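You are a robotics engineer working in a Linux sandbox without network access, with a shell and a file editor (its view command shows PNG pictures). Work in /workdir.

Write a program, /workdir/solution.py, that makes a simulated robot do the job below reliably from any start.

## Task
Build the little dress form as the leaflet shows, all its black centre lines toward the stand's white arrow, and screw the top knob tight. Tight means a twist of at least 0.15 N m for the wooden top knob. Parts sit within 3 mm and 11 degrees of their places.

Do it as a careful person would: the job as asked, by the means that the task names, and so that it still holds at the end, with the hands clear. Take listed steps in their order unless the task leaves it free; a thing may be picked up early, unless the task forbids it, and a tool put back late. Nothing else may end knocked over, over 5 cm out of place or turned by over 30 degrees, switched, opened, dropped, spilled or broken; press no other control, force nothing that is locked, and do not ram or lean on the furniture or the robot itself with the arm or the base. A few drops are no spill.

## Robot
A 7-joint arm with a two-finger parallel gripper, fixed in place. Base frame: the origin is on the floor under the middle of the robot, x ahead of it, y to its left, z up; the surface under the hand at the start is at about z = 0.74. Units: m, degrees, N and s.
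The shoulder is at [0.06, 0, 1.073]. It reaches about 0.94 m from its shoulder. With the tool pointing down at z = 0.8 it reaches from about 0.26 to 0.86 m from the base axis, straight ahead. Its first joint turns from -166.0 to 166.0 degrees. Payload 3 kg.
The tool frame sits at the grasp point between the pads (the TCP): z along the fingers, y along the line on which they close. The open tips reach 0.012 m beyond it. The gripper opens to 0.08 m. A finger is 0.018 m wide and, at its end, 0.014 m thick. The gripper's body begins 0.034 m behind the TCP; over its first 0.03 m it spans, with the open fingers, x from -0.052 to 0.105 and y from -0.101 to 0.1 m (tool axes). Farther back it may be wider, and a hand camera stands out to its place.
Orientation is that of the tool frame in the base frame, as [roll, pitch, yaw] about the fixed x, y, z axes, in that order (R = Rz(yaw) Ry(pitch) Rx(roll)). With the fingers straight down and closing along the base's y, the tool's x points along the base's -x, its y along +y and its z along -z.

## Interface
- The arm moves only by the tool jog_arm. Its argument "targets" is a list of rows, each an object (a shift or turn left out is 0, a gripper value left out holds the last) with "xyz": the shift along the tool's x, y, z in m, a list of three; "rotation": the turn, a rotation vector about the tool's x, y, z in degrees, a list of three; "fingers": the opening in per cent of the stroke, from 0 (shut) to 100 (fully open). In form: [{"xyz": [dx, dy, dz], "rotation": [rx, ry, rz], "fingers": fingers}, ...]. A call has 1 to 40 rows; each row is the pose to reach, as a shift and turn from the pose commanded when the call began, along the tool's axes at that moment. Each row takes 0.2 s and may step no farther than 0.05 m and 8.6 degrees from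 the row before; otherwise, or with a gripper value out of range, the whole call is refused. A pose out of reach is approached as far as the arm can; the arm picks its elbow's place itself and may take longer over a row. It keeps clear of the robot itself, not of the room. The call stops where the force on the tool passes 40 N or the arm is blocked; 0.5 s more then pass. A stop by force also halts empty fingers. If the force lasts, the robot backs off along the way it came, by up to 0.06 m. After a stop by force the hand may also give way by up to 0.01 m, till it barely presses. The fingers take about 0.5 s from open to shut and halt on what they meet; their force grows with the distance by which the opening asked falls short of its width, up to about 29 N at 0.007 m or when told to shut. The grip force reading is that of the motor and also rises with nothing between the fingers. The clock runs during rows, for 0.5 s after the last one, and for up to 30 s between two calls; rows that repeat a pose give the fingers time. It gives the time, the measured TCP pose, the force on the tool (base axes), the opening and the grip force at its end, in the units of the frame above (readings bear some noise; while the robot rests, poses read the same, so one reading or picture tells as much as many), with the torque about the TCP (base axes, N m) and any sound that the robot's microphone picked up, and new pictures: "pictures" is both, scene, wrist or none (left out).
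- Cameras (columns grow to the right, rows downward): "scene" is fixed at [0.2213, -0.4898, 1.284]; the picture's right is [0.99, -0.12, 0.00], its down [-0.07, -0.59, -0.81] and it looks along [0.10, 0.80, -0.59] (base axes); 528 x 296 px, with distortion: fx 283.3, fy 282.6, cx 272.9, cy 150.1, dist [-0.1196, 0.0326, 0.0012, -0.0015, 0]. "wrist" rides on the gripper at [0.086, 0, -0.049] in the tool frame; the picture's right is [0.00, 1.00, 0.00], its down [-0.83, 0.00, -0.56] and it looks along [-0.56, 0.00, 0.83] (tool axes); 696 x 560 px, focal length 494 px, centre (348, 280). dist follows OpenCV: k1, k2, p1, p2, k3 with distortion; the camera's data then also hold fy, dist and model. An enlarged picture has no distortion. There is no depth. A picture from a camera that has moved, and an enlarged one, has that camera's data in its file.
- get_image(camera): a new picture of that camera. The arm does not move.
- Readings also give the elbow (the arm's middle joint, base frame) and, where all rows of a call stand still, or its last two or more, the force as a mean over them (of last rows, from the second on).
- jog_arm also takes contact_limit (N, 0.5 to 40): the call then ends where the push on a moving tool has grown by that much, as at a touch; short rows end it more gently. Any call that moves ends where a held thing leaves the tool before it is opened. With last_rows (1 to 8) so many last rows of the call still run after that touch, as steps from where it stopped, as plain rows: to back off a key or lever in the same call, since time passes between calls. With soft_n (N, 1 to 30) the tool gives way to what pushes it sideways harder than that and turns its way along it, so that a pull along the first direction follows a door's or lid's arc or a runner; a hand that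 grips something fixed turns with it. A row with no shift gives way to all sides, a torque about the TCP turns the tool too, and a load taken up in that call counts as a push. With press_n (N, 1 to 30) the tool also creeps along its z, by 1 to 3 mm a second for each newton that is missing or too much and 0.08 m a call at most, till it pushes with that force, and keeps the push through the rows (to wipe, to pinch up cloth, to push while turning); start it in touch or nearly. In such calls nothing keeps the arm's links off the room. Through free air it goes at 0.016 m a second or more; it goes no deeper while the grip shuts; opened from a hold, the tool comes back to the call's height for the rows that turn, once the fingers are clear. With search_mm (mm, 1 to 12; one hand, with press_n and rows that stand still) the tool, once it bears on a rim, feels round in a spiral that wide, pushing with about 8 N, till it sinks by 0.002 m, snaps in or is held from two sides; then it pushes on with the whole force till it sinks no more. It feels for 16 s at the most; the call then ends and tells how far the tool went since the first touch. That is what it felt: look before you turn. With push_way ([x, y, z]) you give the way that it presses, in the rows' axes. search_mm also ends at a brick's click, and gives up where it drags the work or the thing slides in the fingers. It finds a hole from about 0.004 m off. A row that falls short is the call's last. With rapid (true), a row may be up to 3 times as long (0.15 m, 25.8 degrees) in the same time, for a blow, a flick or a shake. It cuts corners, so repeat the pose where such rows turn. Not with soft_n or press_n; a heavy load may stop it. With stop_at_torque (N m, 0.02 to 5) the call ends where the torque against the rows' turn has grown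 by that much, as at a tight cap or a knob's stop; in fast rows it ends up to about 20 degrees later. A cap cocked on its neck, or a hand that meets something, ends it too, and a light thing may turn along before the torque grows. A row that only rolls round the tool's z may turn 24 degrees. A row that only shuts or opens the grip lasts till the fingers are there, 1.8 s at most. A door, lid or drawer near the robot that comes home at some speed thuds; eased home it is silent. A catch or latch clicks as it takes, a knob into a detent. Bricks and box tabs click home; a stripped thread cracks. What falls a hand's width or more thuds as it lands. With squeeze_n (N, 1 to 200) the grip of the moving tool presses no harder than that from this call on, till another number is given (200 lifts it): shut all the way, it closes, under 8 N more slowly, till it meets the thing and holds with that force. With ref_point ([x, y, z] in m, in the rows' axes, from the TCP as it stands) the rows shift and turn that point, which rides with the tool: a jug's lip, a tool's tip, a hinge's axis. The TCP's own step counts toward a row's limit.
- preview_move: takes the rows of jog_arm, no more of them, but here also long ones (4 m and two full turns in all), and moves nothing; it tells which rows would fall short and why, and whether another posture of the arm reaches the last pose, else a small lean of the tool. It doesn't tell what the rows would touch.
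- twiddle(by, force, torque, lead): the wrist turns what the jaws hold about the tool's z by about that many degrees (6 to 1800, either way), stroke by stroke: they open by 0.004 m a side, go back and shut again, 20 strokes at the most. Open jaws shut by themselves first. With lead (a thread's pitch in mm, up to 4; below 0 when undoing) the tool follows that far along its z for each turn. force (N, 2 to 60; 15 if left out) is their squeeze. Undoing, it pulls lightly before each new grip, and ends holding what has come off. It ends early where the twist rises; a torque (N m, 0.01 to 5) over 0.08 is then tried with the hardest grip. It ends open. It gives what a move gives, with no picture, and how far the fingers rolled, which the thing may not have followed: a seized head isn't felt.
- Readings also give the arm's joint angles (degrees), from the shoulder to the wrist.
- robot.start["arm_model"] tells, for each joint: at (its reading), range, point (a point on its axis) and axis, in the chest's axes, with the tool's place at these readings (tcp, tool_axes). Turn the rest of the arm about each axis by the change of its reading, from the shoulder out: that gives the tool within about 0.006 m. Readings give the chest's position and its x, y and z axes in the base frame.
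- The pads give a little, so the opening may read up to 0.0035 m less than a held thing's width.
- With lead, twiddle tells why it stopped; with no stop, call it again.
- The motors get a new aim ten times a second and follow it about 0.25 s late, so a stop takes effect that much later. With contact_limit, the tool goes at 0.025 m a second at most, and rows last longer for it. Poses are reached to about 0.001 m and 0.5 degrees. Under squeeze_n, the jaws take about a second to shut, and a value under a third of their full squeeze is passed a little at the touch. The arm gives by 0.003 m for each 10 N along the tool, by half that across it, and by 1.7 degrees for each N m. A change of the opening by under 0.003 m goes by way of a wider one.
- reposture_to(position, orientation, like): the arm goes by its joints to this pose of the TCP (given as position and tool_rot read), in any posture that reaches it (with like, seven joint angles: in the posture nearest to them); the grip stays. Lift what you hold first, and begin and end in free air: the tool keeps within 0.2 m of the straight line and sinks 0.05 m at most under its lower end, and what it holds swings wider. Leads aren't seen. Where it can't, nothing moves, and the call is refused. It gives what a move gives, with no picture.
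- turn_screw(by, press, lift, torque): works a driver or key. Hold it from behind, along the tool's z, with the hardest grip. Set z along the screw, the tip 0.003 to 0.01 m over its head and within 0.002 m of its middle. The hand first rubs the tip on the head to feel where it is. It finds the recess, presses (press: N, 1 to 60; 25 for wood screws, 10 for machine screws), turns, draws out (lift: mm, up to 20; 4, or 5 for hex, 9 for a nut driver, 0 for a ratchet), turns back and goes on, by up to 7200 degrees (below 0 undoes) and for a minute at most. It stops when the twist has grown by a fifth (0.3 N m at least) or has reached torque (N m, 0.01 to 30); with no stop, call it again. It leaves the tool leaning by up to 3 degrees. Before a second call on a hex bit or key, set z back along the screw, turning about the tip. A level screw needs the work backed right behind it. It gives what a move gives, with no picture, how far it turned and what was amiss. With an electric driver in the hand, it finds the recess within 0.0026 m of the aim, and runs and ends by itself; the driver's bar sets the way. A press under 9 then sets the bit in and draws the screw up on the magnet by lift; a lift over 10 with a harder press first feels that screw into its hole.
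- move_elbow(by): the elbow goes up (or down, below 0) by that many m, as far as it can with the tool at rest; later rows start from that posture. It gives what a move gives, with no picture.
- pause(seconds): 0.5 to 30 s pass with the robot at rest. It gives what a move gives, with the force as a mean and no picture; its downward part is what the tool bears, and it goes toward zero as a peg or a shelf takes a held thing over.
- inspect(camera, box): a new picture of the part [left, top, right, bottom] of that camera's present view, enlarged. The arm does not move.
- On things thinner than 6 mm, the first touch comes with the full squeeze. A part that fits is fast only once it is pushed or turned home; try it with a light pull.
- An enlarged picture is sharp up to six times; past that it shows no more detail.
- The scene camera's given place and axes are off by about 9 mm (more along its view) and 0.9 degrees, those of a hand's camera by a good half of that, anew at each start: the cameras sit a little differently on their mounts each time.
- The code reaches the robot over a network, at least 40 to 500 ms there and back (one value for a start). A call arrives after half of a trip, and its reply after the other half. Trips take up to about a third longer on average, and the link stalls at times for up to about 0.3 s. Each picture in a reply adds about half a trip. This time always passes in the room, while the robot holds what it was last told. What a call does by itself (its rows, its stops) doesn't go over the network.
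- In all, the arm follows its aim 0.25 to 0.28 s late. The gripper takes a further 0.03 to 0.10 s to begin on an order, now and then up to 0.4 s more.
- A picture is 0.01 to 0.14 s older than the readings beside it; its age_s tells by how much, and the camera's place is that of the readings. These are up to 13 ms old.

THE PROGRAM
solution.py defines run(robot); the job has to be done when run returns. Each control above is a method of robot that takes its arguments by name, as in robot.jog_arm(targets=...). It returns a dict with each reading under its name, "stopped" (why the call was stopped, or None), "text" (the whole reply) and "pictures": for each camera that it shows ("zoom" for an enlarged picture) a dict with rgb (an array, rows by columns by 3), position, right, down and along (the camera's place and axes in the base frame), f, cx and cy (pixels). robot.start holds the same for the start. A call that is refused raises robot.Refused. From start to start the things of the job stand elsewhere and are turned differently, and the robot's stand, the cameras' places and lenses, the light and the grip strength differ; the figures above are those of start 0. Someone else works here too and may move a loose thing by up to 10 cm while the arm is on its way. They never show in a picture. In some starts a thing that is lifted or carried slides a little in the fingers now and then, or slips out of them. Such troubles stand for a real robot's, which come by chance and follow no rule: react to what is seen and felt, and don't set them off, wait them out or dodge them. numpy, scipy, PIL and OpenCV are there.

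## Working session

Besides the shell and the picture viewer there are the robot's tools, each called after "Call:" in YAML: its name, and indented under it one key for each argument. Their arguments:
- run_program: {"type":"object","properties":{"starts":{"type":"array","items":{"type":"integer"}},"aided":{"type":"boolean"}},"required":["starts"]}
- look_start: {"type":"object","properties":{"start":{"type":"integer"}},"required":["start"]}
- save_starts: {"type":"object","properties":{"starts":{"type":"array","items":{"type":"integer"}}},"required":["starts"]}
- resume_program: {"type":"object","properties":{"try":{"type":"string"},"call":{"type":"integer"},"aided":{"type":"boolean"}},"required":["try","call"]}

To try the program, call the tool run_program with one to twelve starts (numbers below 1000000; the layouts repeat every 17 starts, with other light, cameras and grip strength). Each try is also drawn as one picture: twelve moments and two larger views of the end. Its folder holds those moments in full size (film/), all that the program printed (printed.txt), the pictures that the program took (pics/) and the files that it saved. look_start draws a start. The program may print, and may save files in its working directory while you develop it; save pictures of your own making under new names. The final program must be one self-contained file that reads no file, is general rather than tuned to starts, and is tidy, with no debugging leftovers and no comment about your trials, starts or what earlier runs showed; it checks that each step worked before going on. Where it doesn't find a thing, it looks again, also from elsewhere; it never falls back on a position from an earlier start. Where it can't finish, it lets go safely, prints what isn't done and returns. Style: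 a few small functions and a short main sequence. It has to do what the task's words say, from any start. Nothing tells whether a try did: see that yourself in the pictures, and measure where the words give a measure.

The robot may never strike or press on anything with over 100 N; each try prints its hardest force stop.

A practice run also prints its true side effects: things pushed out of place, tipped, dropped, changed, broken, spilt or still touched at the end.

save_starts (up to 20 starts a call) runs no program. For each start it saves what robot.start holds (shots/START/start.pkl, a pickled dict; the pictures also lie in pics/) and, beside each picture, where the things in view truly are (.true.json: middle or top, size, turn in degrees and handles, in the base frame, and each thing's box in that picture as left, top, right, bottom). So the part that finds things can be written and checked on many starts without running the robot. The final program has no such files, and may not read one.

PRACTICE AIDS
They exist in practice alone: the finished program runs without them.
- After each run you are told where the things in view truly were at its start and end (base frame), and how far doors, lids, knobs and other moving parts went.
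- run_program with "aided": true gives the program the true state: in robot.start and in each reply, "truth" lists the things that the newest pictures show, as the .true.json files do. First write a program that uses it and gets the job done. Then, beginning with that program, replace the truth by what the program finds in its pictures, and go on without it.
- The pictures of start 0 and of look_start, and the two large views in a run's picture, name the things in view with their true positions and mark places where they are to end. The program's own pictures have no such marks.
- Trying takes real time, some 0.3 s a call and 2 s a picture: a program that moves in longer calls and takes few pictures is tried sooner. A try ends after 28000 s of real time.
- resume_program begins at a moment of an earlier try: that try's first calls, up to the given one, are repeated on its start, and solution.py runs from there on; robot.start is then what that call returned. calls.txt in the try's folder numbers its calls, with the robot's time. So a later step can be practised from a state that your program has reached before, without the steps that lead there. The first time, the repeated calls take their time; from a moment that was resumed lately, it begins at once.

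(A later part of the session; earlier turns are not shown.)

```bash
cd /workdir && cat src/c_vision.py src/d_table.py
```

```text
# ---------------------------------------------------------------- fitting shapes to pictures

def tones(rgb):
    """Brightness, redness and blueness as logarithms, so that a change of light only shifts them."""
    red, green, blue = np.moveaxis(np.log(np.asarray(rgb, np.float32) + 12), -1, 0)
    return np.stack([(red + green + blue) / 5, 2 * (red - green), 1.2 * (blue - green)], -1)


def sample(image, spots):
    return cv2.remap(image, spots.astype(np.float32), None, cv2.INTER_LINEAR)


@dataclass
class View:
    """A picture in tones, the pixels that no finger hides (`seen`), and the camera that took it."""
    image: np.ndarray
    seen: np.ndarray
    camera: np.ndarray
    focal: float
    centre: np.ndarray

    def pixels(self, points):
        local = (points - self.camera[:3, 3]) @ self.camera[:3, :3]
        return self.centre + self.focal * local[..., :2] / np.maximum(local[..., 2:], 0.005)

    def shows(self, points):
        return sample(self.seen, self.pixels(np.atleast_2d(points))[None])[0] > 0

    def window(self, points, grain, margin):
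        """The part of the picture around the points, with pixels no finer than `grain` there."""
        native = np.median(np.linalg.norm(points - self.camera[:3, 3], axis=1)) / self.focal
        scale = min(1.0, native / grain)
        spots = self.pixels(points)
        low = np.maximum(spots.min(0) - margin / scale, 0).astype(int)
        high = np.minimum(spots.max(0) + margin / scale, self.seen.shape[::-1]).astype(int)
        if min(high - low) * scale < 8:
            return None
        image, seen = (cv2.resize(layer[low[1]:high[1], low[0]:high[0]], None, fx=scale, fy=scale,
                                  interpolation=cv2.INTER_AREA) for layer in (self.image, self.seen))
        return View(image, seen, self.camera, self.focal * scale, (self.centre - low + 0.5) * scale - 0.5)


def draw(things, view, fine=2):
    """How the view would show the things on the cloth: paints, and each pixel's height on the first thing."""
    size, plates = np.array(view.seen.shape[::-1]), []
    for thing in things:
        bounds = view.pixels(apply(thing.pose, thing.shape.corners))
        if all(bounds.max(0) > 0) and all(bounds.min(0) < size):
            shape = thing.shape
            spots = (((view.pixels(apply(thing.pose, shape.points)) + 0.5) * fine - 0.5) * 16).round().astype(np.int32)
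            plates += [(thing.place[2] + z, spots[a:b], colour, z if thing is things[0] else np.nan)
                       for z, a, b, colour in zip(shape.heights, shape.starts, shape.starts[1:], shape.paints)
                       if thing.place[2] + z < view.camera[2, 3] - 0.02]
    plates.sort(key=lambda plate: plate[0])
    canvas = np.zeros(fine * size[::-1], np.uint16)
    for number, plate in enumerate(plates, 1):
        cv2.fillConvexPoly(canvas, plate[1], number, shift=4)
    paints = np.array([np.zeros(6)] + [plate[2] for plate in plates], np.float32)
    heights = np.array([np.nan] + [plate[3] for plate in plates])
    topmost = cv2.dilate(canvas, np.ones((fine + 2, fine + 2)))[fine // 2::fine, fine // 2::fine]
    return cv2.resize(paints.take(canvas, 0), None, fx=1 / fine, fy=1 / fine, interpolation=cv2.INTER_LINEAR), heights[topmost]


def outline(drawn, usable):
    """Pixels on the sharp edges of a drawing, and the direction across each."""
    dx, dy = (cv2.Sobel(drawn, -1, *order, scale=1 / 8) for order in ((1, 0), (0, 1)))
    xx, xy, yy = (np.einsum('rck,rck->rc', a, b) for a, b in ((dx, dx), (dx, dy), (dy, dy)))
    strength = np.hypot(xx - yy, 2 * xy)
    rows, columns = np.nonzero((strength > 0.14 ** 2) & usable)
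    angle = np.arctan2(2 * xy[rows, columns], (xx - yy)[rows, columns]) / 2
    spots, normals = np.column_stack([columns, rows]), np.column_stack([np.cos(angle), np.sin(angle)])
    if not len(spots):
        return spots, normals
    crest = strength[rows, columns] >= sample(strength, spots[:, None] + [[-1], [1]] * normals[:, None]).max(1)
    return spots[crest], normals[crest]


@dataclass
class Edges:
    """Points on a thing's edges, and the lines of a view on which they were found."""
    view: View
    points: np.ndarray
    normals: np.ndarray
    found: np.ndarray
    weights: np.ndarray
    agreement: np.ndarray


def match_edges(thing, around, view, grain, reach):
    """Seeks each drawn edge of the thing in the picture, up to `reach` pixels to either side."""
    view = view.window(thing.cloud, grain, reach + 6)
    if view is None:
        return None
    drawn, heights = draw([thing, *around], view)
    drawn = cv2.GaussianBlur(drawn, (0, 0), 0.7)
    spots, normals = outline(drawn, np.isfinite(heights) & (cv2.erode(view.seen, np.ones((5, 5)), borderValue=0) > 0))
    if len(spots) < 12:
        return None

    def slopes(image, half):
        return np.diff(sample(image, spots[:, None] + np.arange(-half, half + 1)[:, None] * normals[:, None]), axis=1)

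    wanted = np.stack([slopes(drawn[..., :3], 2), slopes(drawn[..., 3:], 2)])
    wanted /= np.linalg.norm(wanted, axis=(2, 3), keepdims=True) + 0.01
    shown = slopes(cv2.GaussianBlur(view.image, (0, 0), 0.6), reach + 2)
    shown = np.lib.stride_tricks.sliding_window_view(shown, 4, axis=1)
    overlap = np.einsum('lnkc,nsck->lns', wanted, shown).max(0)
    likeness = overlap / np.sqrt((shown ** 2).sum((2, 3)) + 0.06 ** 2)
    shifts, each = np.arange(-reach, reach + 1), np.arange(len(spots))
    best = np.argmax(likeness + 0.3 * np.tanh(3 * overlap) - 0.2 * (shifts / reach) ** 2, 1).clip(1, 2 * reach - 1)
    left, peak, right = (overlap[each, best + k] for k in (-1, 0, 1))
    shift = shifts[best] + np.clip((right - left) / np.maximum(4 * peak - 2 * left - 2 * right, 1e-6), -1, 1)
    camera = inverse(thing.pose) @ view.camera
    rays = np.column_stack([(spots - view.centre) / view.focal, np.ones(len(spots))]) @ camera[:3, :3].T
    points = camera[:3, 3] + rays * ((heights[spots[:, 1], spots[:, 0]] - camera[2, 3]) / rays[:, 2])[:, None]
    weights = np.clip(2 * likeness[each, best] - 0.8, 0, 1) * min(1, 100 / len(spots))
    return Edges(view, points, normals, spots + shift[:, None] * normals, weights, likeness[:, reach].clip(0))


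def edge_equations(edges, pose, pivot, camera):
    """The misses in pixels, and their slopes by a step (mm, degrees) of the pivot and of the camera."""
    seen = apply(inverse(camera) @ pose, edges.points)
    flat = seen[:, :2] / seen[:, 2:]
    misses = np.sum((edges.view.centre + edges.view.focal * flat - edges.found) * edges.normals, 1)
    slope = np.column_stack([edges.normals, -np.sum(edges.normals * flat, 1)]) * edges.view.focal / seen[:, 2:]
    own, lever = slope @ camera[:3, :3].T @ pivot[:3, :3], apply(inverse(pivot) @ pose, edges.points)
    degree = np.radians(1)
    return misses, np.hstack([own * MM, np.cross(lever, own) * degree, -slope * MM, -np.cross(seen, slope) * degree])


def nudge(step):
    return frame(step[:3] * MM, step[3:])


FIXED, ON_TABLE, ROUND_ON_TABLE = (0,) * 6, (20, 20, 0, 0, 0, 20), (20, 20, 0, 0, 0, 0)
CAMERA_PLAY = (6, 6, 12, 1, 1, 1)
WIDE = ((2.5 * MM, 10), (2 * MM, 7))
ROUGH = ((2 * MM, 5), (1.2 * MM, 3), (0.8 * MM, 2))
FINE = ((2 * MM, 5), (1.2 * MM, 4), (0.6 * MM, 4), (0.3 * MM, 3), (0.3 * MM, 2))


def adjust(things, views, stages, play=ON_TABLE, around=(), pivot=None, camera_play=FIXED):
    """Moves the things, and the camera on its mount, till the drawn edges lie on the pictured ones.

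    A play is the freedom along and about the axes of the pivot, in mm and degrees. Returns the
    camera's step and the evidence: above 0 where more edges were found than missed.
    """
    starts, pivots = [t.pose for t in things], [t.pose if pivot is None else pivot for t in things]
    scale, steps = np.array([*play * len(things), *camera_play], float), np.zeros(6 * len(things) + 6)
    shift = np.eye(4)
    for grain, reach in stages:
        matches = [(i, view.camera, edges) for i, thing in enumerate(things) for view in views
                   if (edges := match_edges(thing, [t for t in (*things, *around) if t is not thing],
                                            replace(view, camera=view.camera @ shift), grain, reach))]
        for tolerance in (reach / 2, reach / 3, reach / 4, reach / 4):
            normal, pull = np.eye(len(steps)), -steps
            for i, camera, edges in matches:
                own = np.r_[6 * i:6 * i + 6, len(steps) - 6:len(steps)]
                misses, slopes = edge_equations(edges, things[i].pose, pivots[i], camera @ shift)
                slopes, weights = slopes * scale[own], edges.weights / (1 + (misses / tolerance) ** 2)
                normal[np.ix_(own, own)] += slopes.T * weights @ slopes
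                pull[own] -= slopes.T * weights @ misses
            steps = steps + np.linalg.solve(normal, pull)
            *moves, shift = (nudge(step) for step in (steps * scale).reshape(-1, 6))
            for thing, start, centre, move in zip(things, starts, pivots, moves):
                thing.pose = centre @ move @ inverse(centre) @ start
    evidence = 0.0
    for i, thing in enumerate(things):
        agreement = np.concatenate([np.zeros(5)] + [edges.agreement for j, _, edges in matches if j == i])
        thing.agreement, evidence = agreement.mean(), evidence + np.sum(agreement - 0.45)
    return shift, evidence


# ---------------------------------------------------------------- the table and what stands on it

CELL, LEAFLET_SLOPE = 4 * MM, 0.5
CELLS = np.stack(np.meshgrid(np.arange(-0.6, 1.15, CELL), np.arange(-0.7, 1.15, CELL), [TABLE_Z + 15 * MM]), -1)[:, :, 0]


def disc(cells):
    return cv2.getStructuringElement(cv2.MORPH_ELLIPSE, (cells, cells))


class Table:
    """A chart of the table: its edges, and where the pictures show bare cloth or something unknown."""

    def __init__(self, views, known=()):
        hues = [cv2.GaussianBlur(view.image[..., 1:], (0, 0), 1.2) for view in views]
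        every = np.vstack([hue[::4, ::4].reshape(-1, 2) for hue in hues])
        self.cloth = np.median(every[every[:, 0] < np.percentile(every[:, 0], 12) + 0.07], 0)
        self.bare, looked = np.zeros((2, *CELLS.shape[:2]), bool)
        for view, hue in zip(views, hues):
            spots, seen = view.pixels(CELLS), view.seen.copy()
            green = (hue[..., 0] < self.cloth[0] + 0.19) & (abs(hue[..., 1] - self.cloth[1]) < 0.12) & (seen > 0)
            self.bare |= cv2.morphologyEx(sample(green.astype(np.uint8), spots), cv2.MORPH_OPEN, disc(4)) > 0
            for thing in known:
                cover = cv2.convexHull(view.pixels(thing.cloud).astype(np.int32))
                cv2.fillConvexPoly(seen, cover, 0)
            looked |= cv2.erode(sample(seen, spots), disc(7)) > 0
        self.find_edges()
        local = apply(inverse(self.pose), CELLS)[..., :2]
        self.inside = np.all((local > 2 * CELL) & (local < self.size - 2 * CELL), -1)
        self.covered = cv2.morphologyEx((self.inside & looked & ~self.bare).astype(np.uint8), cv2.MORPH_OPEN, disc(3))

    def find_edges(self):
        """The table's pose (at its near right corner, x into its depth) and size, as far as seen."""
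        pieces, _ = ndimage.label(self.bare)
        cloth = CELLS[pieces == np.argmax(np.bincount(pieces[self.bare]))]
        rim = cv2.approxPolyDP(cv2.convexHull(cloth[:, :2].astype(np.float32)), 2 * CELL, True)[:, 0]
        sides = np.roll(rim, -1, 0) - rim
        inward = np.column_stack([-sides[:, 1], sides[:, 0]])
        facing = np.sum(inward * (rim - ARM_ROOT[:2]), 1) > 0
        turn = upright((0, 0), TABLE_Z, bearing(inward[np.argmax(np.linalg.norm(sides, axis=1) * facing)]))
        local = apply(inverse(turn), cloth)[:, :2]
        self.pose, self.size = turn @ frame([*local.min(0), 0]), np.ptp(local, axis=0)

    def holds(self, points):
        """Whether the points lie over the table, well away from its edges."""
        local = apply(inverse(self.pose), points)[:, :2]
        return np.all((local > 0.02) & (local < self.size - 0.02))

    def blobs(self):
        """The middle and the half width of everything that covers the cloth."""
        width = cv2.GaussianBlur(cv2.distanceTransform(self.covered, cv2.DIST_L2, 5) * CELL, (0, 0), 1)
        peaks, count = ndimage.label((width >= cv2.dilate(width, disc(11))) & (width > CELL))
        found = []
        for k in np.argsort(-np.array(ndimage.maximum(width, peaks, range(1, count + 1)))) + 1:
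            middle = np.array([*CELLS[peaks == k].mean(0)[:2], TABLE_Z])
            if all(np.linalg.norm(middle - other) > 0.02 for other, _ in found):
                found.append((middle, width[peaks == k].max()))
        return found

    def walls(self):
        """Points on walls, which may stand at all edges but the near one."""
        (depth, length), heights = self.size, np.arange(0, 0.7, 0.025)
        foot = [(x, y) for x in np.arange(-0.3, depth, 0.015) for y in (0, length)]
        foot += [(depth, y) for y in np.arange(0, length, 0.015)]
        return apply(self.pose, [(x, y, z) for x, y in foot for z in heights])

    def clutter(self):
        """Points on unknown things: small ones are low, a large one is a leaflet that leans back."""
        pieces, count = ndimage.label(self.covered)
        clouds = [np.zeros((0, 3))]
        for k in range(1, count + 1):
            local = apply(inverse(self.pose), CELLS[pieces == k]) * [1, 1, 0] + 0.025 * UP
            if len(local) * CELL ** 2 > 0.012:
                strips = ((local[:, 1] - local[:, 1].min()) / (2 * CELL)).astype(int)
                feet = ndimage.grey_opening(ndimage.minimum(local[:, 0], strips, np.arange(strips.max() + 1)), 7)
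                local = [(foot + z * LEAFLET_SLOPE, local[:, 1].min() + (2 * strip + 1) * CELL, z)
                         for strip, foot in enumerate(feet) for z in np.arange(0, 0.28, 2 * CELL)]
            clouds.append(apply(self.pose, local))
        return np.vstack(clouds)


def guess_poses(shape, yaws, spot, views):
    """For each yaw, how much the shape resembles the steepest view near a spot, and at which pose."""
    top, radius = spot + min(shape.high[2], 0.025) * UP, max(shape.high[:2])
    rim = np.array([toward(angle) for angle in range(0, 360, 45)])
    view = max(views, key=lambda v: v.shows(top + radius * rim).mean() - np.linalg.norm((v.camera[:3, 3] - spot)[:2]))
    window = view.window(top + (0.03 + 1.5 * radius) * rim, radius / 20, 2)
    if window is None:
        return []
    guesses, body = [], shape.cloud[shape.cloud[:, 2] < 0.04]
    for yaw in yaws:
        pose = upright(spot, spot[2], yaw)
        spots = window.pixels(apply(pose, body))
        low, high = np.maximum(spots.min(0) - 3, 0).astype(int), np.maximum(spots.max(0) + 4, 0).astype(int)
        drawn = draw([Thing(shape, pose)], window, 1)[0][low[1]:high[1], low[0]:high[0]]
        if min(drawn.shape[:2]) < 8:
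            continue
        pattern = cv2.GaussianBlur(drawn[..., :3] + drawn[..., 3:], (0, 0), 0.7)
        _, likeness, _, corner = cv2.minMaxLoc(cv2.matchTemplate(window.image, pattern, cv2.TM_CCOEFF_NORMED))
        ray = window.camera[:3, :3] @ [*(window.pixels(top) + corner - low - window.centre) / window.focal, 1]
        place = window.camera[:3, 3] + ray * (top[2] - window.camera[2, 3]) / ray[2]
        guesses.append((likeness, upright(place, spot[2], yaw), view))
    return sorted(guesses, key=lambda guess: -guess[0])


def hue_miss(thing, view, cloth):
    """How far the hues inside the thing's outline are from its own."""
    window = view.window(thing.cloud, 1.5 * MM, 2)
    if window is None:
        return 1.0
    drawn, heights = draw([thing], window, 1)
    inside = cv2.erode(np.isfinite(heights) * window.seen, disc(5)) > 0
    misses = np.linalg.norm(drawn[inside].reshape(-1, 2, 3)[..., 1:] - (window.image[inside][:, None, 1:] - cloth), axis=2)
    return np.median(np.append(misses.min(1), 1))


def candidates(shape, is_round, blobs, views, cloth):
    """The shape, fitted in one view at each of the blobs that resemble it most."""
    half_width = min(np.ptp(shape.cloud[shape.cloud[:, 2] < 0.02, :2], axis=0)) / 2
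    yaws, play = ([0], ROUND_ON_TABLE) if is_round else (range(0, 360, 12), ON_TABLE)
    guesses = [guess for spot, width in blobs if 0.3 < width / half_width < 1.7
               for guess in guess_poses(shape, yaws, spot, views)[:1]]
    guesses.sort(key=lambda guess: hue_miss(Thing(shape, guess[1]), guess[2], cloth) - guess[0])
    for _, pose, view in guesses[:4]:
        thing = Thing(shape, pose)
        adjust([thing], [view], ROUGH[:2], play)
        if thing.agreement > 0.25 and hue_miss(thing, view, cloth) < 0.35:
            yield thing


def best_facing(thing, facings, *fit):
    """The thing adjusted to the views, in the best of the turns in which it looks alike."""
    turns = [Thing(thing.shape, thing.pose @ frame(turn=[0, 0, facing])) for facing in facings]
    return max(turns, key=lambda turned_thing: adjust([turned_thing], *fit)[1])
```

```bash
cd /workdir && cat src/e_reach.py src/f_hand.py
```

```text
# ---------------------------------------------------------------- where the arm can go

UPPER_ARM, FOREARM, LONGEST_SPAN = 0.3266, 0.3928, 0.713
TRAVEL_Z, ROOM, FAR = 1.075, 5 * MM, 0.031
HAND_BOXES = MM * np.array([
    [[-22, -102, -100], [22, 102, -34]], [[-54, -33, -100], [0, 33, -44]], [[-38, -102, -128], [32, 102, -82]],
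    [[70, -18, -90], [111, 18, -48]], [[0, -15, -110], [100, 15, -74]], [[0, -30, -160], [90, 30, -107]]])
HAND_CORNERS = np.array([corner for box in HAND_BOXES for corner in itertools.product(*box.T)])


def finger_boxes(gap):
    boxes = MM * np.array([[[-9, 0, -12], [9, 16, 12]], [[-11, 0, -34], [11, 27, -12]]]) + [0, gap / 2, 0]
    return np.vstack([boxes, np.sort(boxes * [1, -1, 1], axis=1)])


def hand_pose(position, heading, lean=0):
    """Fingers down and the camera looking along `heading`; a lean swings the fingertips that way too."""
    return frame(position, [0, 0, heading]) @ frame(turn=[0, 180 - lean, 0])


def heading_of(pose):
    return bearing(pose[:3, 1]) - 90


def polar(pose):
    """Distance and bearing from the arm's first joint."""
    offset = pose[:2, 3] - ARM_ROOT[:2]
    return np.linalg.norm(offset), bearing(offset)


def around_robot(radius, angle, z):
    return np.array([*(ARM_ROOT + radius * toward(angle))[:2], z])


class Posture:
    """The arm, elbow up, with the tool at a pose. The wrist sits beside the tool's axis, where it is square to the forearm."""
    SWIVELS = np.radians(np.arange(-99, 100, 3))[:, None]

    def __init__(self, pose):
        along, outward = pose[:3, 2], toward(polar(pose)[1])
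        knuckle, inward = pose[:3, 3] - 0.207 * along, unit(outward @ along * along - outward)
        across = np.cross(along, inward)
        backs = np.cos(self.SWIVELS) * inward + np.sin(self.SWIVELS) * across
        sides = np.cos(self.SWIVELS) * across - np.sin(self.SWIVELS) * inward
        wrists = knuckle + 0.088 * backs
        spans = np.linalg.norm(wrists - ARM_ROOT, axis=1, keepdims=True)
        outs, aheads = (wrists - ARM_ROOT) / spans, np.minimum((UPPER_ARM ** 2 - FOREARM ** 2 + spans ** 2) / (2 * spans), UPPER_ARM)
        elbows = ARM_ROOT + aheads * outs + np.sqrt((UPPER_ARM ** 2 - aheads ** 2).clip(0)) * unit(UP - outs[:, 2:] * outs)
        lines = unit(wrists - elbows)
        forearms = unit(lines - 0.215 * unit(UP - lines[:, 2:] * lines))
        best = np.argmin(abs(np.sum(sides * forearms, 1)) + 0.02 * abs(self.SWIVELS[:, 0]))
        back, side, wrist, elbow, forearm, (self.span,) = (each[best] for each in (backs, sides, wrists, elbows, forearms, spans))
        self.last_joint = wrap(-bearing(back @ pose[:3, :3]), -225)
        self.possible = 0.25 < self.span < LONGEST_SPAN and forearm @ back < 0.4 and -200 < self.last_joint < 110
        sway = 0.025 * abs(forearm[2])
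        self.capsules = [(knuckle + 0.09 * along, knuckle - 0.04 * along, 0.047), (knuckle, wrist, 0.057 + sway),
                         (wrist, elbow, 0.06 + sway), (wrist + 0.075 * side, wrist + 0.07 * side - 0.18 * forearm, 0.056 + sway)]


def within_reach(pose):
    """The pose, drawn toward the robot as far as the arm's length calls for."""
    while Posture(pose).span > LONGEST_SPAN - 4 * MM and polar(pose)[0] > 0.4:
        pose = frame(-5 * MM * toward(polar(pose)[1])) @ pose
    return pose


def box_distance(boxes, points):
    """The least distance between the boxes and the points, as far as it is under FAR."""
    low, high = boxes[:, 0].min(0) - FAR, boxes[:, 1].max(0) + FAR
    for axis in range(3):
        points = points[(points[:, axis] > low[axis]) & (points[:, axis] < high[axis])]
    outside = np.maximum(boxes[:, :1] - points, points - boxes[:, 1:]).clip(0)
    return np.sqrt(np.einsum('bpk,bpk->bp', outside, outside).min(initial=1))


def clearances(pose, gap, cloud):
    """How far each part of hand and arm stays from the points and the table; the fingers need less, so theirs counts more."""
    posture = Posture(pose)
    yield apply(pose, HAND_CORNERS)[:, 2].min() - TABLE_Z if posture.possible else -1.0
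    local = apply(inverse(pose), cloud)
    yield box_distance(HAND_BOXES, local)
    yield 2.5 * box_distance(finger_boxes(gap), local)
    high = cloud[cloud[:, 2] > pose[2, 3]]
    for start, end, radius in posture.capsules:
        along, offsets = end - start, high - start
        offsets -= (offsets @ along / (along @ along)).clip(0, 1)[:, None] * along
        yield np.sqrt(np.einsum('pk,pk->p', offsets, offsets).min(initial=1)) - radius


def clearance(pose, gap, cloud):
    return min(clearances(pose, gap, cloud))


def between(start, goal, spin=0.0):
    """Poses one row apart, in a straight line to the goal; `spin` is the turn about the vertical."""
    turn, shift = turn_of(inverse(start) @ frame(turn=[0, 0, -spin]) @ goal), goal[:3, 3] - start[:3, 3]
    count = int(max(np.linalg.norm(shift) / 0.033, (np.linalg.norm(turn) + abs(spin)) / 7.5)) + 1
    return [frame(start[:3, 3] + share * shift, [0, 0, share * spin]) @ frame(turn=turn_of(start)) @ frame(turn=share * turn)
            for share in np.arange(1, count + 1) / count]


def through(waypoints):
    return [pose for start, goal in zip(waypoints, waypoints[1:]) for pose in between(start, goal)]


def swing(start, goal, last_joint):
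    """Poses in an arc around the robot, turning the way that the last joint allows."""
    (near, first), (far, last) = polar(start), polar(goal)
    rough = wrap(last - first) + last_joint - Posture(goal).last_joint
    poses = between(start, goal, rough + wrap(heading_of(goal) - heading_of(start) - rough))
    for share, pose in zip(np.arange(1, len(poses)) / len(poses), poses):
        pose[:2, 3] = around_robot(near + share * (far - near), first + share * wrap(last - first), 0)[:2]
    return [*map(within_reach, poses[:-1]), goal]


def at_height(pose, z):
    return raised(pose, z - pose[2, 3])


def way_up(pose, height=TRAVEL_Z):
    """Poses from this one to the travel height: straight up as far as the arm reaches, then inward too."""
    height = max(height, pose[2, 3])
    straight = [p for z in np.linspace(pose[2, 3], height, 12) if Posture(p := at_height(pose, z)).span < LONGEST_SPAN - 2 * MM]
    return [*straight[-1:], within_reach(at_height(pose, height))]


# ---------------------------------------------------------------- moving the hand and taking pictures

def camera_pose(picture):
    axes = np.column_stack([picture['right'], picture['down'], picture['along']])
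    return frame(picture['position'], Rotation.from_matrix(axes).as_rotvec(degrees=True))


class Hand:
    """The robot's tool, and its camera at the pose `mount` on it."""

    def __init__(self, robot):
        self.robot, self.reading = robot, robot.start
        self.mount, self.calibrated, self.holding, self.walls = None, False, False, np.zeros((0, 3))

    @property
    def pose(self):
        turn = Rotation.from_euler('xyz', self.reading['tool_rot'], degrees=True)
        return frame(self.reading['position'], turn.as_rotvec(degrees=True))

    @property
    def gap(self):
        return self.reading['finger_gap']

    @property
    def down(self):
        """Straight down, in the tool's axes."""
        return (-self.pose[2, :3]).tolist()

    def note(self, reading):
        self.reading = reading
        if self.holding and self.gap < 4 * MM:
            self.holding = False
            raise Setback('it slipped out of the fingers')
        return reading['stopped']

    def call(self, control, **arguments):
        try:
            return self.note(getattr(self.robot, control)(**arguments))
        except self.robot.Refused as refusal:
            raise Setback(f'a move was refused: {refusal}') from None

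    def follow(self, poses, **options):
        """Goes through the poses; tells why it stopped, if it did."""
        for first in range(0, len(poses), 20):
            steps = [inverse(self.pose) @ pose for pose in poses[first:first + 20]]
            rows = [{'xyz': step[:3, 3].tolist(), 'rotation': turn_of(step).tolist()} for step in steps]
            if stopped := self.call('jog_arm', targets=rows, **options):
                return stopped
        return None

    def glide(self, poses):
        """Goes through poses in free air."""
        stopped = self.follow(poses)
        if np.linalg.norm(self.pose[:3, 3] - poses[-1][:3, 3]) > 8 * MM:
            raise Setback(f'the hand did not get through: {stopped}')

    def move(self, *waypoints):
        self.glide(through([self.pose, *waypoints]))

    def settle(self, goal):
        """Moves, and corrects what the move left over sideways."""
        self.move(goal)
        for _ in range(5):
            if distance(self.pose, goal) > 0.5 * MM:
                self.move(frame(goal[:3, 3] - self.pose[:3, 3]) @ self.pose)

    def lower(self, z, force=3):
        """Goes straight down to that height or till it feels that force; returns how much of the way is left."""
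        self.follow(between(self.pose, at_height(self.pose, z)), contact_limit=force)
        return self.pose[2, 3] - z

    def rise(self, height=TRAVEL_Z):
        if self.pose[2, 3] < height - 5 * MM:
            self.move(*way_up(self.pose, height))

    def travel(self, goal):
        """Goes over everything to a pose; near a wall it does its turning over the middle of the table."""
        self.rise()
        joint = self.reading['joint angles'][6]
        poses = swing(self.pose, goal, joint)
        if min(clearance(pose, self.gap, self.walls) for pose in poses) < min(0.02, clearance(goal, self.gap, self.walls)):
            middle = around_robot(0.45, 50, max(self.pose[2, 3], goal[2, 3]))
            before, after = (hand_pose(middle, 50 - np.clip(angle, -190, 100)) for angle in (joint, Posture(goal).last_joint))
            poses = swing(self.pose, before, joint) + swing(before, after, joint) + swing(after, goal, Posture(after).last_joint)
        for stretch in np.array_split(poses, len(poses) // 16 + 1):
            self.glide(stretch)
            self.straighten()

    def straighten(self):
        """Brings the elbow back over the line from shoulder to hand, if it has wandered aside."""
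        _, shoulder, twist, elbow, _, wrist, _ = self.reading['joint angles']
        if abs(twist) > 18:
            like = [float(polar(self.pose)[1]), shoulder, 0, elbow, 0, wrist, float(Posture(self.pose).last_joint)]
            with suppress(self.robot.Refused):
                self.note(self.robot.reposture_to(position=self.reading['position'], orientation=self.reading['tool_rot'], like=like))

    def open(self, gap=0.08):
        self.holding = False
        self.call('jog_arm', targets=[{'fingers': float(min(100, gap / 0.0008))}] * 2)

    def grip(self, width):
        self.call('jog_arm', targets=[{'fingers': 0}])
        if not width - 5 * MM < self.gap < width + 3 * MM:
            found = self.gap
            self.open(max(width, found) + 0.016)
            raise Setback(f'the fingers closed to {found / MM:.0f} mm, not {width / MM:.0f}')
        self.holding = True

    def look(self):
        """A view from the hand camera, once the arm has come to rest."""
        self.call('jog_arm', targets=[{}] * 3, pictures='wrist')
        picture = self.reading['pictures']['wrist']
        if self.mount is None:
            self.mount = inverse(self.pose) @ camera_pose(picture)
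        view = View(tones(picture['rgb']), np.ones(picture['rgb'].shape[:2], np.uint8), self.pose @ self.mount,
                    picture['f'], np.array([picture['cx'], picture['cy']]) - 0.5)
        slack = np.array([[-1], [1]]) * (1.5 * MM if self.calibrated else 6 * MM)
        for box in finger_boxes(self.gap) + slack:
            corners = apply(self.pose, list(itertools.product(*box.T)))
            cv2.fillConvexPoly(view.seen, cv2.convexHull(view.pixels(corners).astype(np.int32)), 0)
        return view
```

```bash
cd /workdir && cat src/g_bench.py src/h_plan.py
```

```text
# ---------------------------------------------------------------- the parts, and what is known of the bench

@dataclass
class Part:
    """The height of a part's seat on the stand, and how it is held (mm and degrees, in its own axes)."""
    seat: float
    width: float
    fingertips: float
    headings: tuple
    middle: float = 0.0


ANY, SQUARE, ACROSS = tuple(range(0, 360, 15)), (0, 90, 180, 270), (90, 270)
ALONG_HOOK = (180, 165, 195, 0, 15, -15, 152, 208, 28, -28)
PARTS = {
    'brass ring': Part(50, 45, -3, ANY), 'hip': Part(56, 56, 18, ACROSS), 'waist': Part(92, 50, 14, ACROSS),
    'rib': Part(124, 55, 10, ACROSS), 'chest': Part(152, 58, 14, ACROSS), 'shoulder': Part(184, 53, 4, ACROSS),
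    'neck': Part(214, 31, 5, SQUARE), 'steel ring': Part(234, 30, -3, SQUARE), 'knob': Part(240, 27, 9, ANY),
    **dict.fromkeys(ARMS, Part(209, 24, -28, ALONG_HOOK, middle=26))}
STEPS = tuple(PARTS)
PARTS.update({'stand': Part(0, 10, 208, SQUARE), 'arm rest': Part(0, 24, 142, (0, 180)), 'ring rest': Part(0, 0, 0, ANY, 6)})
RINGS, RESTS = ('brass ring', 'steel ring'), ('arm rest', 'ring rest')
ROUND = (*RINGS, 'knob')
HANGING = frame(turn=[0, 2.2, 0])
AS_DELIVERED = {
    'brass ring': ('ring rest', frame([-32 * MM, 0, 8 * MM])),
    'steel ring': ('ring rest', frame([37.5 * MM, 0, 8 * MM])),
    'first arm': ('arm rest', frame([17 * MM, 0, 160 * MM]) @ HANGING),
    'second arm': ('arm rest', frame([-17 * MM, 0, 160 * MM], [0, 0, 180]) @ HANGING)}
FACINGS = {**dict.fromkeys(PARTS, (0, 180)), **dict.fromkeys(ROUND + ARMS, (0,)),
           'neck': SQUARE, 'stand': range(0, 360, 20), 'arm rest': (0, 90)}
SURE, LIKELY, FAINT = 0.5, 0.36, 0.3


def sag(name):
    return HANGING if name in ARMS else np.eye(4)


def play_of(name, sideways=20, upward=0):
    """How a thing may differ from where it is expected: mm along, and degrees about, its own axes."""
    return (0.2, 0.2, upward, 0.2, 0.2, 3) if name in ARMS else (sideways, sideways, upward, 0, 0, 20 * (name not in ROUND))


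def overviews(angles):
    """Hand poses that look out over the table from near the robot."""
    return [hand_pose(around_robot(0.45, angle, 1.2), angle, -15) for angle in angles]


def back_views(angles):
    """Hand poses that look down on the far side of the table."""
    return [hand_pose(around_robot(0.66, angle, 1.2), angle + 180, -22) for angle in angles]


def close_views(stand, headings=None):
    """Hand poses that look down on the stand, from three sides unless headings are given."""
    headings = headings or polar(stand.pose)[1] + np.array([-95, 20, 140])
    return [within_reach(hand_pose(stand.place + 0.34 * UP + 0.025 * toward(heading), heading, -5)) for heading in headings]


class Bench:
    """Where the things are, which of them carries which, and what else is in the way."""

    def __init__(self, hand):
        self.hand, self.table, self.fixtures = hand, None, None
        self.things = {name: Thing(shape, np.eye(4)) for name, shape in SHAPES.items()}
        self.carriers, self.found, self.homes, self.tight = {}, set(), {}, False
        for name, (carrier, pose) in AS_DELIVERED.items():
            self.carriers[name], self.things[name].pose = carrier, pose

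    def copy(self):
        twin = copy.copy(self)
        twin.things = {name: replace(thing) for name, thing in self.things.items()}
        twin.carriers, twin.found = dict(self.carriers), set(self.found)
        return twin

    def group(self, name):
        """The names of a thing and of what it carries."""
        return [name] + [rider for rider, carrier in self.carriers.items() if carrier == name]

    def whole(self, name):
        """A thing and what it carries, as one."""
        base, *riders = (self.things[member] for member in self.group(name))
        loads = [(rider.shape, inverse(base.pose) @ rider.pose) for rider in riders]
        return Thing(base.shape.carrying(loads) if loads else base.shape, base.pose)

    def put(self, name, pose):
        step = pose @ inverse(self.things[name].pose)
        for member in self.group(name):
            self.things[member].pose = step @ self.things[member].pose

    def loosen(self, name):
        """Notes that a thing has left its place."""
        self.carriers.pop(name, None)
        self.found.discard(name)

    def part(self, name):
        return PARTS[name]

    def is_found(self, name):
        return self.carriers.get(name, name) in self.found

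    def is_fitted(self, name):
        return self.carriers.get(name) == 'stand'

    def others(self, *names):
        """The things that have been found, but for these."""
        return [thing for name, thing in self.things.items() if name not in names and self.is_found(name)]

    def standing(self):
        return [name for name in self.things if name not in self.carriers]

    def seats(self, name):
        """The poses in which a part may sit on the form."""
        if name in ARMS:
            return [self.things['shoulder'].pose @ frame(turn=[0, 0, 90 + 180 * ARMS.index(name)]) @ frame([43 * MM, 0, 25 * MM])]
        seat = raised(self.things['stand'].pose, PARTS[name].seat * MM)
        return [seat @ frame(turn=[0, 0, turn]) for turn in {'brass ring': SQUARE, 'steel ring': ANY[::2], 'knob': ANY[::2]}.get(name, [0])]

    def look_from(self, poses):
        views = []
        for pose in poses:
            if clearance(pose, self.hand.gap, self.hand.walls) > 0.02:
                self.hand.travel(pose)
                views.append(self.hand.look())
        return views

    def confirm(self, name, views, play=None, pivot=None, enough=LIKELY, facings=(0,)):
        """Whether the views show the thing about where it was; if so, its pose is corrected."""
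        thing = best_facing(self.whole(name), facings, views, FINE, play or play_of(name), self.others(*self.group(name)), pivot)
        if thing.agreement > enough:
            self.put(name, thing.pose)
        return thing.agreement > enough

    def confirm_on(self, name, carrier, place, views):
        """Whether the views show the part at that place on a carrier; if so, it is noted as carried."""
        part = self.things[name]
        part.pose, self.carriers[name] = place, carrier
        if self.confirm(carrier, views):
            place = part.pose
            if self.confirm(name, views, play_of(name, 0.15, 5) if carrier == 'stand' else None, None, FAINT, FACINGS[name]):
                miss = inverse(place) @ part.pose
                if abs(miss[2, 3]) < (8 if name == 'knob' else 4) * MM and np.linalg.norm(turn_of(miss)) < 11:
                    part.pose = at_height(part.pose, place[2, 3])
                    self.found.add(carrier)
                    return True
        self.loosen(name)
        return False

    def calibrate(self, things, views, stages):
        """Finds how the camera sits on its mount, from things that the views show from several sides."""
        shift, _ = adjust(things, views, stages, camera_play=CAMERA_PLAY)
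        self.hand.mount = self.hand.mount @ shift
        for view in views:
            view.camera = view.camera @ shift

    def seek_on_table(self, names, views):
        """Seeks things among whatever covers the cloth."""
        table = Table(views, self.others())
        blobs = table.blobs()
        options = [(name, best_facing(thing, FACINGS[name], views, ROUGH, play_of(name))) for name in names
                   for thing in candidates(self.whole(name).shape, name in ROUND, blobs, views, table.cloth)]
        for name, thing in sorted(options, key=lambda option: -option[1].agreement):
            taken = any(distance(thing.pose, other.pose) < 0.02 for other in self.others())
            if name not in self.found and thing.agreement > SURE and not taken:
                self.put(name, thing.pose)
                self.found.add(name)

    def recognise(self, views):
        """Seeks what is missing, on the table, on the rests and on the form; tells whether all is found."""
        self.seek_on_table([name for name in self.standing() if name not in self.found], views)
        for name in STEPS:
            rest, place = AS_DELIVERED.get(name, (None, None))
            if name in RINGS and self.carriers.get(name) == rest and rest in self.found and not self.confirm(name, views):
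                del self.carriers[name]
                self.seek_on_table([name], views)
            places = [(rest, self.things[rest].pose @ place)] if rest in self.found else []
            if self.table and all(map(self.is_fitted, STEPS[:STEPS.index(name)])):
                places.append(('stand', self.seats(name)[0] @ sag(name)))
            for carrier, place in places:
                if name not in self.carriers and name not in self.found:
                    self.confirm_on(name, carrier, place, views)
        return all(map(self.is_found, self.things))

    def first_calibration(self, views):
        """Adds close views of the stand, and calibrates the camera on it."""
        table = Table(views)
        stands = list(candidates(SHAPES['stand'], False, table.blobs(), views, table.cloth))
        if not stands:
            raise Setback('the stand is not to be seen')
        stand = max(stands, key=lambda thing: thing.agreement)
        views += self.look_from(close_views(stand))
        self.calibrate([stand], views, WIDE + FINE)
        self.hand.calibrated = True

    def survey(self):
        """Looks over the whole table, and from further places while something is missing."""
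        views = self.look_from(overviews((10, 50, 90)))
        if not self.hand.calibrated:
            self.hand.walls = Table(views).walls()
        views += self.look_from(back_views((85, 50, 15)))
        if not self.hand.calibrated:
            self.first_calibration(views)
        elif self.table:
            views += self.look_from(close_views(self.things['stand']))
        self.found -= {name for name in self.found if not self.confirm(name, views, enough=SURE)}
        further = [overviews((108, 70, 30, -15)), back_views((0, 32, 68, 105))]
        while not self.recognise(views) and further:
            views += self.look_from(further.pop(0))
        wholes = {name: self.whole(name) for name in self.found}
        self.calibrate(list(wholes.values()), views, FINE)
        for name, whole in wholes.items():
            self.put(name, whole.pose)
        self.table = Table(views, self.others())
        self.hand.walls = self.table.walls()
        self.fixtures = np.vstack([self.hand.walls, self.table.clutter()])


# ---------------------------------------------------------------- choosing grips and ways

LEANS = (0, -8, 8, -15, 15, -22, 22, -28, 28, -35, 35, -42, 42)
SLANTS = (-28, -35, -22, -15, -42, -8, 0)
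COMPROMISES = ((12 * MM, LEANS[:3], SLANTS[:3]), (8 * MM, LEANS[:7], SLANTS[:5]), (ROOM, LEANS[:9], SLANTS))
SIDESTEPS = ((12, 0), (2, 0), (2, 55), (2, -55))
LIFT, HIGH_TRAVEL_Z, STUD_Z = 0.045, 1.19, TABLE_Z + 249 * MM
SHORT_SLIDE, LONGEST_SLIDE = 0.03, 0.094
LOW_LIFTS, TURNS = (0.012, 0.028, 0.055), {'stand': [0], 'arm rest': [0, 20, -20]}


def opening(part):
    return (part.width + 16) * MM


def holds(part, leans):
    """Poses of the tool in a thing's axes, with the fingers' lowest corner at the height that the part calls for."""
    return [hand_pose(MM * np.array([part.middle, 0, part.fingertips + toward(abs(lean)) @ [12, 9, 0]]), heading, lean)
            for lean in leans for heading in part.headings]


def threading_grips(bench, name, leans, slants):
    """Grips for a part, each with how far over its seat the hand must let it go.

    The palm stops on the stud. A slanted hand, set off a little, takes the post between its body
    and its camera instead, and so can follow the low parts much farther down.
    """
    part = replace(PARTS[name], fingertips=max(PARTS[name].fingertips, 1.5 + (TABLE_Z - bench.things[name].place[2]) / MM))
    over_seat = STUD_Z - TABLE_Z - part.seat * MM
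    grips = [(grip, over_seat - grip[2, 3] - 0.027) for grip in holds(part, [0] if name == 'knob' else leans)]
    if grips[0][1] > SHORT_SLIDE:
        grips[:0] = [(frame(MM * toward(-slant) @ [19, -34, 0] * toward(heading_of(grip)) + 0.009 * toward(heading_of(grip))) @ grip,
                      over_seat - grip[2, 3] - (85.5 - 0.26 * slant) * MM) for slant in slants for grip in holds(part, [slant])]
    return [(grip, max(slide, 3.5 * MM * (name in RINGS))) for grip, slide in grips if slide < LONGEST_SLIDE]


def shifting_holds(bench, name, lifted):
    """Grips for lifting a thing, the arm rest's also leaning sideways; or closed fingers on top, for dragging it."""
    part = bench.part(name)
    if not lifted:
        top = 2 if name == 'ring rest' else bench.things[name].shape.high[2] / MM
        return [] if name in ('stand', 'arm rest', 'knob') else holds(replace(part, fingertips=top, headings=ANY), LEANS[:5])
    rolls = (0, 6, -6) if name == 'arm rest' else [] if name in ('ring rest', *RINGS) else [0]
    return [grip @ frame(turn=[roll, 0, 0]) for roll in rolls for grip in holds(part, LEANS)]


class Space:
    """The free space for the hand with a thing, among all other things but those named."""

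    def __init__(self, bench, name, ignored=(), gap=None):
        self.name, self.load, self.gap = name, bench.whole(name).shape.cloud[::5], opening(bench.part(name)) if gap is None else gap
        self.cloud = np.vstack([bench.fixtures] + [thing.cloud for thing in bench.others(*bench.group(name), *ignored)])
        self.cloud = self.cloud[np.argsort(self.cloud[:, 2])]
        self.tree = cKDTree(self.cloud, balanced_tree=False)

    def room_around(self, points):
        return self.tree.query(points, distance_upper_bound=FAR)[0].min()

    def is_clear(self, poses, need, grip=None):
        """Whether the hand has that much room at these poses; with a grip, the thing too."""
        for pose in poses:
            cloud = self.cloud[np.searchsorted(self.cloud[:, 2], pose[2, 3] - 0.03 - 0.0012 * tilt(pose)):]
            if any(room < need for room in clearances(pose, self.gap, cloud)):
                return False
            if grip is not None and self.room_around(apply(pose @ inverse(grip), self.load)) < need - 2 * MM:
                return False
        return True

    def way(self, pose, grip, need):
        """Waypoints from the hold on the thing at that pose up to the travel height; None if there is no room."""
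        at, lifted = pose @ grip, raised(pose @ grip, LIFT)
        if self.is_clear([at, lifted, raised(at, LIFT / 3), raised(lifted, -LIFT / 3)], need):
            for step in SIDESTEPS if self.name in ARMS else [(0, 0)]:
                beside = frame(MM * pose[:3, :2] @ step) @ lifted
                onward = [beside, *way_up(beside, HIGH_TRAVEL_Z if self.name in ARMS else TRAVEL_Z)]
                if self.is_clear([beside, *through(onward)], need, grip if self.name in STEPS else None):
                    return [at, lifted, *onward]
        return None


@dataclass
class Fitting:
    """A grip, the room that it has, the number of the seat, how far over it the grip ends, and the ways up from both ends."""
    grip: np.ndarray
    need: float
    seat: int
    slide: float
    way_in: list
    way_out: list = None


def seatings(bench, name, compromises=COMPROMISES):
    """The grips with which a part can be brought to a seat, best first."""
    space, seats = Space(bench, name, [] if name in ARMS else bench.group('stand')), list(enumerate(bench.seats(name)))
    for need, leans, slants in compromises:
        grips = [(grip, 0) for grip in holds(PARTS[name], leans)] if name in ARMS else threading_grips(bench, name, leans, slants)
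        for grip, slide in grips:
            for number, seat in sorted(seats, key=lambda option: abs(Posture(option[1] @ grip).last_joint + 120)):
                entry = seat if name in ARMS else at_height(seat, STUD_Z + 0.018 - LIFT)
                if space.is_clear([raised(seat, slide) @ grip], need) and (way := space.way(entry, grip, need)):
                    yield Fitting(grip, need, number, slide, way)
                    break


def fittings(bench, name, options, least=ROOM):
    """Those of the seatings with which the part can also be picked up."""
    space = Space(bench, name, ['ring rest'] if name in RINGS else [])
    for option in options:
        if way := space.way(bench.things[name].pose, option.grip, max(least, option.need)):
            yield replace(option, way_out=way)


def other_places(bench, space, turns):
    """Free places on the table for a thing, the nearest first."""
    name, pose = space.name, bench.things[space.name].pose
    for radius in (0, 0.02, 0.04, 0.06, 0.08, 0.1, 0.13, 0.16, 0.2, 0.24, 0.28, 0.33, 0.39, 0.46):
        for turn, angle in itertools.product(turns, ANY[::1 if radius > 0.07 else 2 if radius else len(ANY)]):
            place = frame(radius * toward(polar(pose)[1] + 180 + angle)) @ pose @ frame(turn=[0, 0, turn])
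            points = apply(place, space.load)
            if (radius or turn) and bench.table.holds(points) and space.room_around(points) > (0.02 if name == 'stand' else 0.012):
                yield place


@dataclass
class Shift:
    """A thing, the hold on it, the way up from there, how high it is lifted (0: dragged) and its new place."""
    name: str
    hold: np.ndarray
    way: list
    lift: float
    place: np.ndarray


def plan_shift(bench, name, suits, screen=lambda later: True):
    """The shift to the nearest place that passes the quick screening and suits; None if there is none."""
    start, later = bench.things[name].pose, bench.copy()
    for lifts, turns in ((LOW_LIFTS, TURNS.get(name, (0, 45, -45, 90, -90, 135, -135))), ([0], [0])):
        space = Space(bench, name, gap=None if lifts[0] else 0)
        options = ((hold, space.way(start, hold, need)) for need in (0.012, ROOM) for hold in shifting_holds(bench, name, lifts[0]))
        options = list(itertools.islice(((hold, way) for hold, way in options if way), 6))
        for place in other_places(bench, space, turns) if options else []:
            later.put(name, place)
            shifts = (Shift(name, hold, way, lift, place) for hold, way in options if space.way(place, hold, ROOM) for lift in lifts
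                      if space.is_clear(through([raised(place @ hold, lift), raised(start @ hold, lift)]), ROOM, hold))
            if screen(later) and (shift := next(shifts, None)) and suits(later):
                return shift
    return None


def plan_room(bench, name):
    """The shift of a part, or of its rest, after which it can be taken with room to spare; None if there is none."""
    options = list(seatings(bench, name, COMPROMISES[-1:]))
    if not options:
        return None
    return plan_shift(bench, bench.carriers.get(name, name), lambda later: any(fittings(later, name, options, 8 * MM)))


def has_elbow_room(bench, farthest):
    """Whether the stand is well within reach, and the hand can turn round above it."""
    stand = bench.things['stand']
    return 0.33 < polar(stand.pose)[0] < farthest and np.linalg.norm((bench.hand.walls - stand.place)[:, :2], axis=1).min() > 0.125


def leaves_room(bench, least, excused):
    """Whether the growing form leaves the hand room to fit all parts, but for a number that are excused."""
    later, stages = bench.copy(), []
    for name in itertools.filterfalse(bench.is_fitted, STEPS):
        if bench.is_found(name):
            stages.append((distance(bench.things[name].pose, bench.things['stand'].pose), name, later.copy()))
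        later.things[name].pose, later.carriers[name] = later.seats(name)[0], 'stand'
    stuck = (name for _, name, stage in sorted(stages)
             if not any(fittings(stage, name, seatings(stage, name, COMPROMISES[-1:]), least)) and not plan_room(stage, name))
    return len(list(itertools.islice(stuck, excused + 1))) <= excused
```

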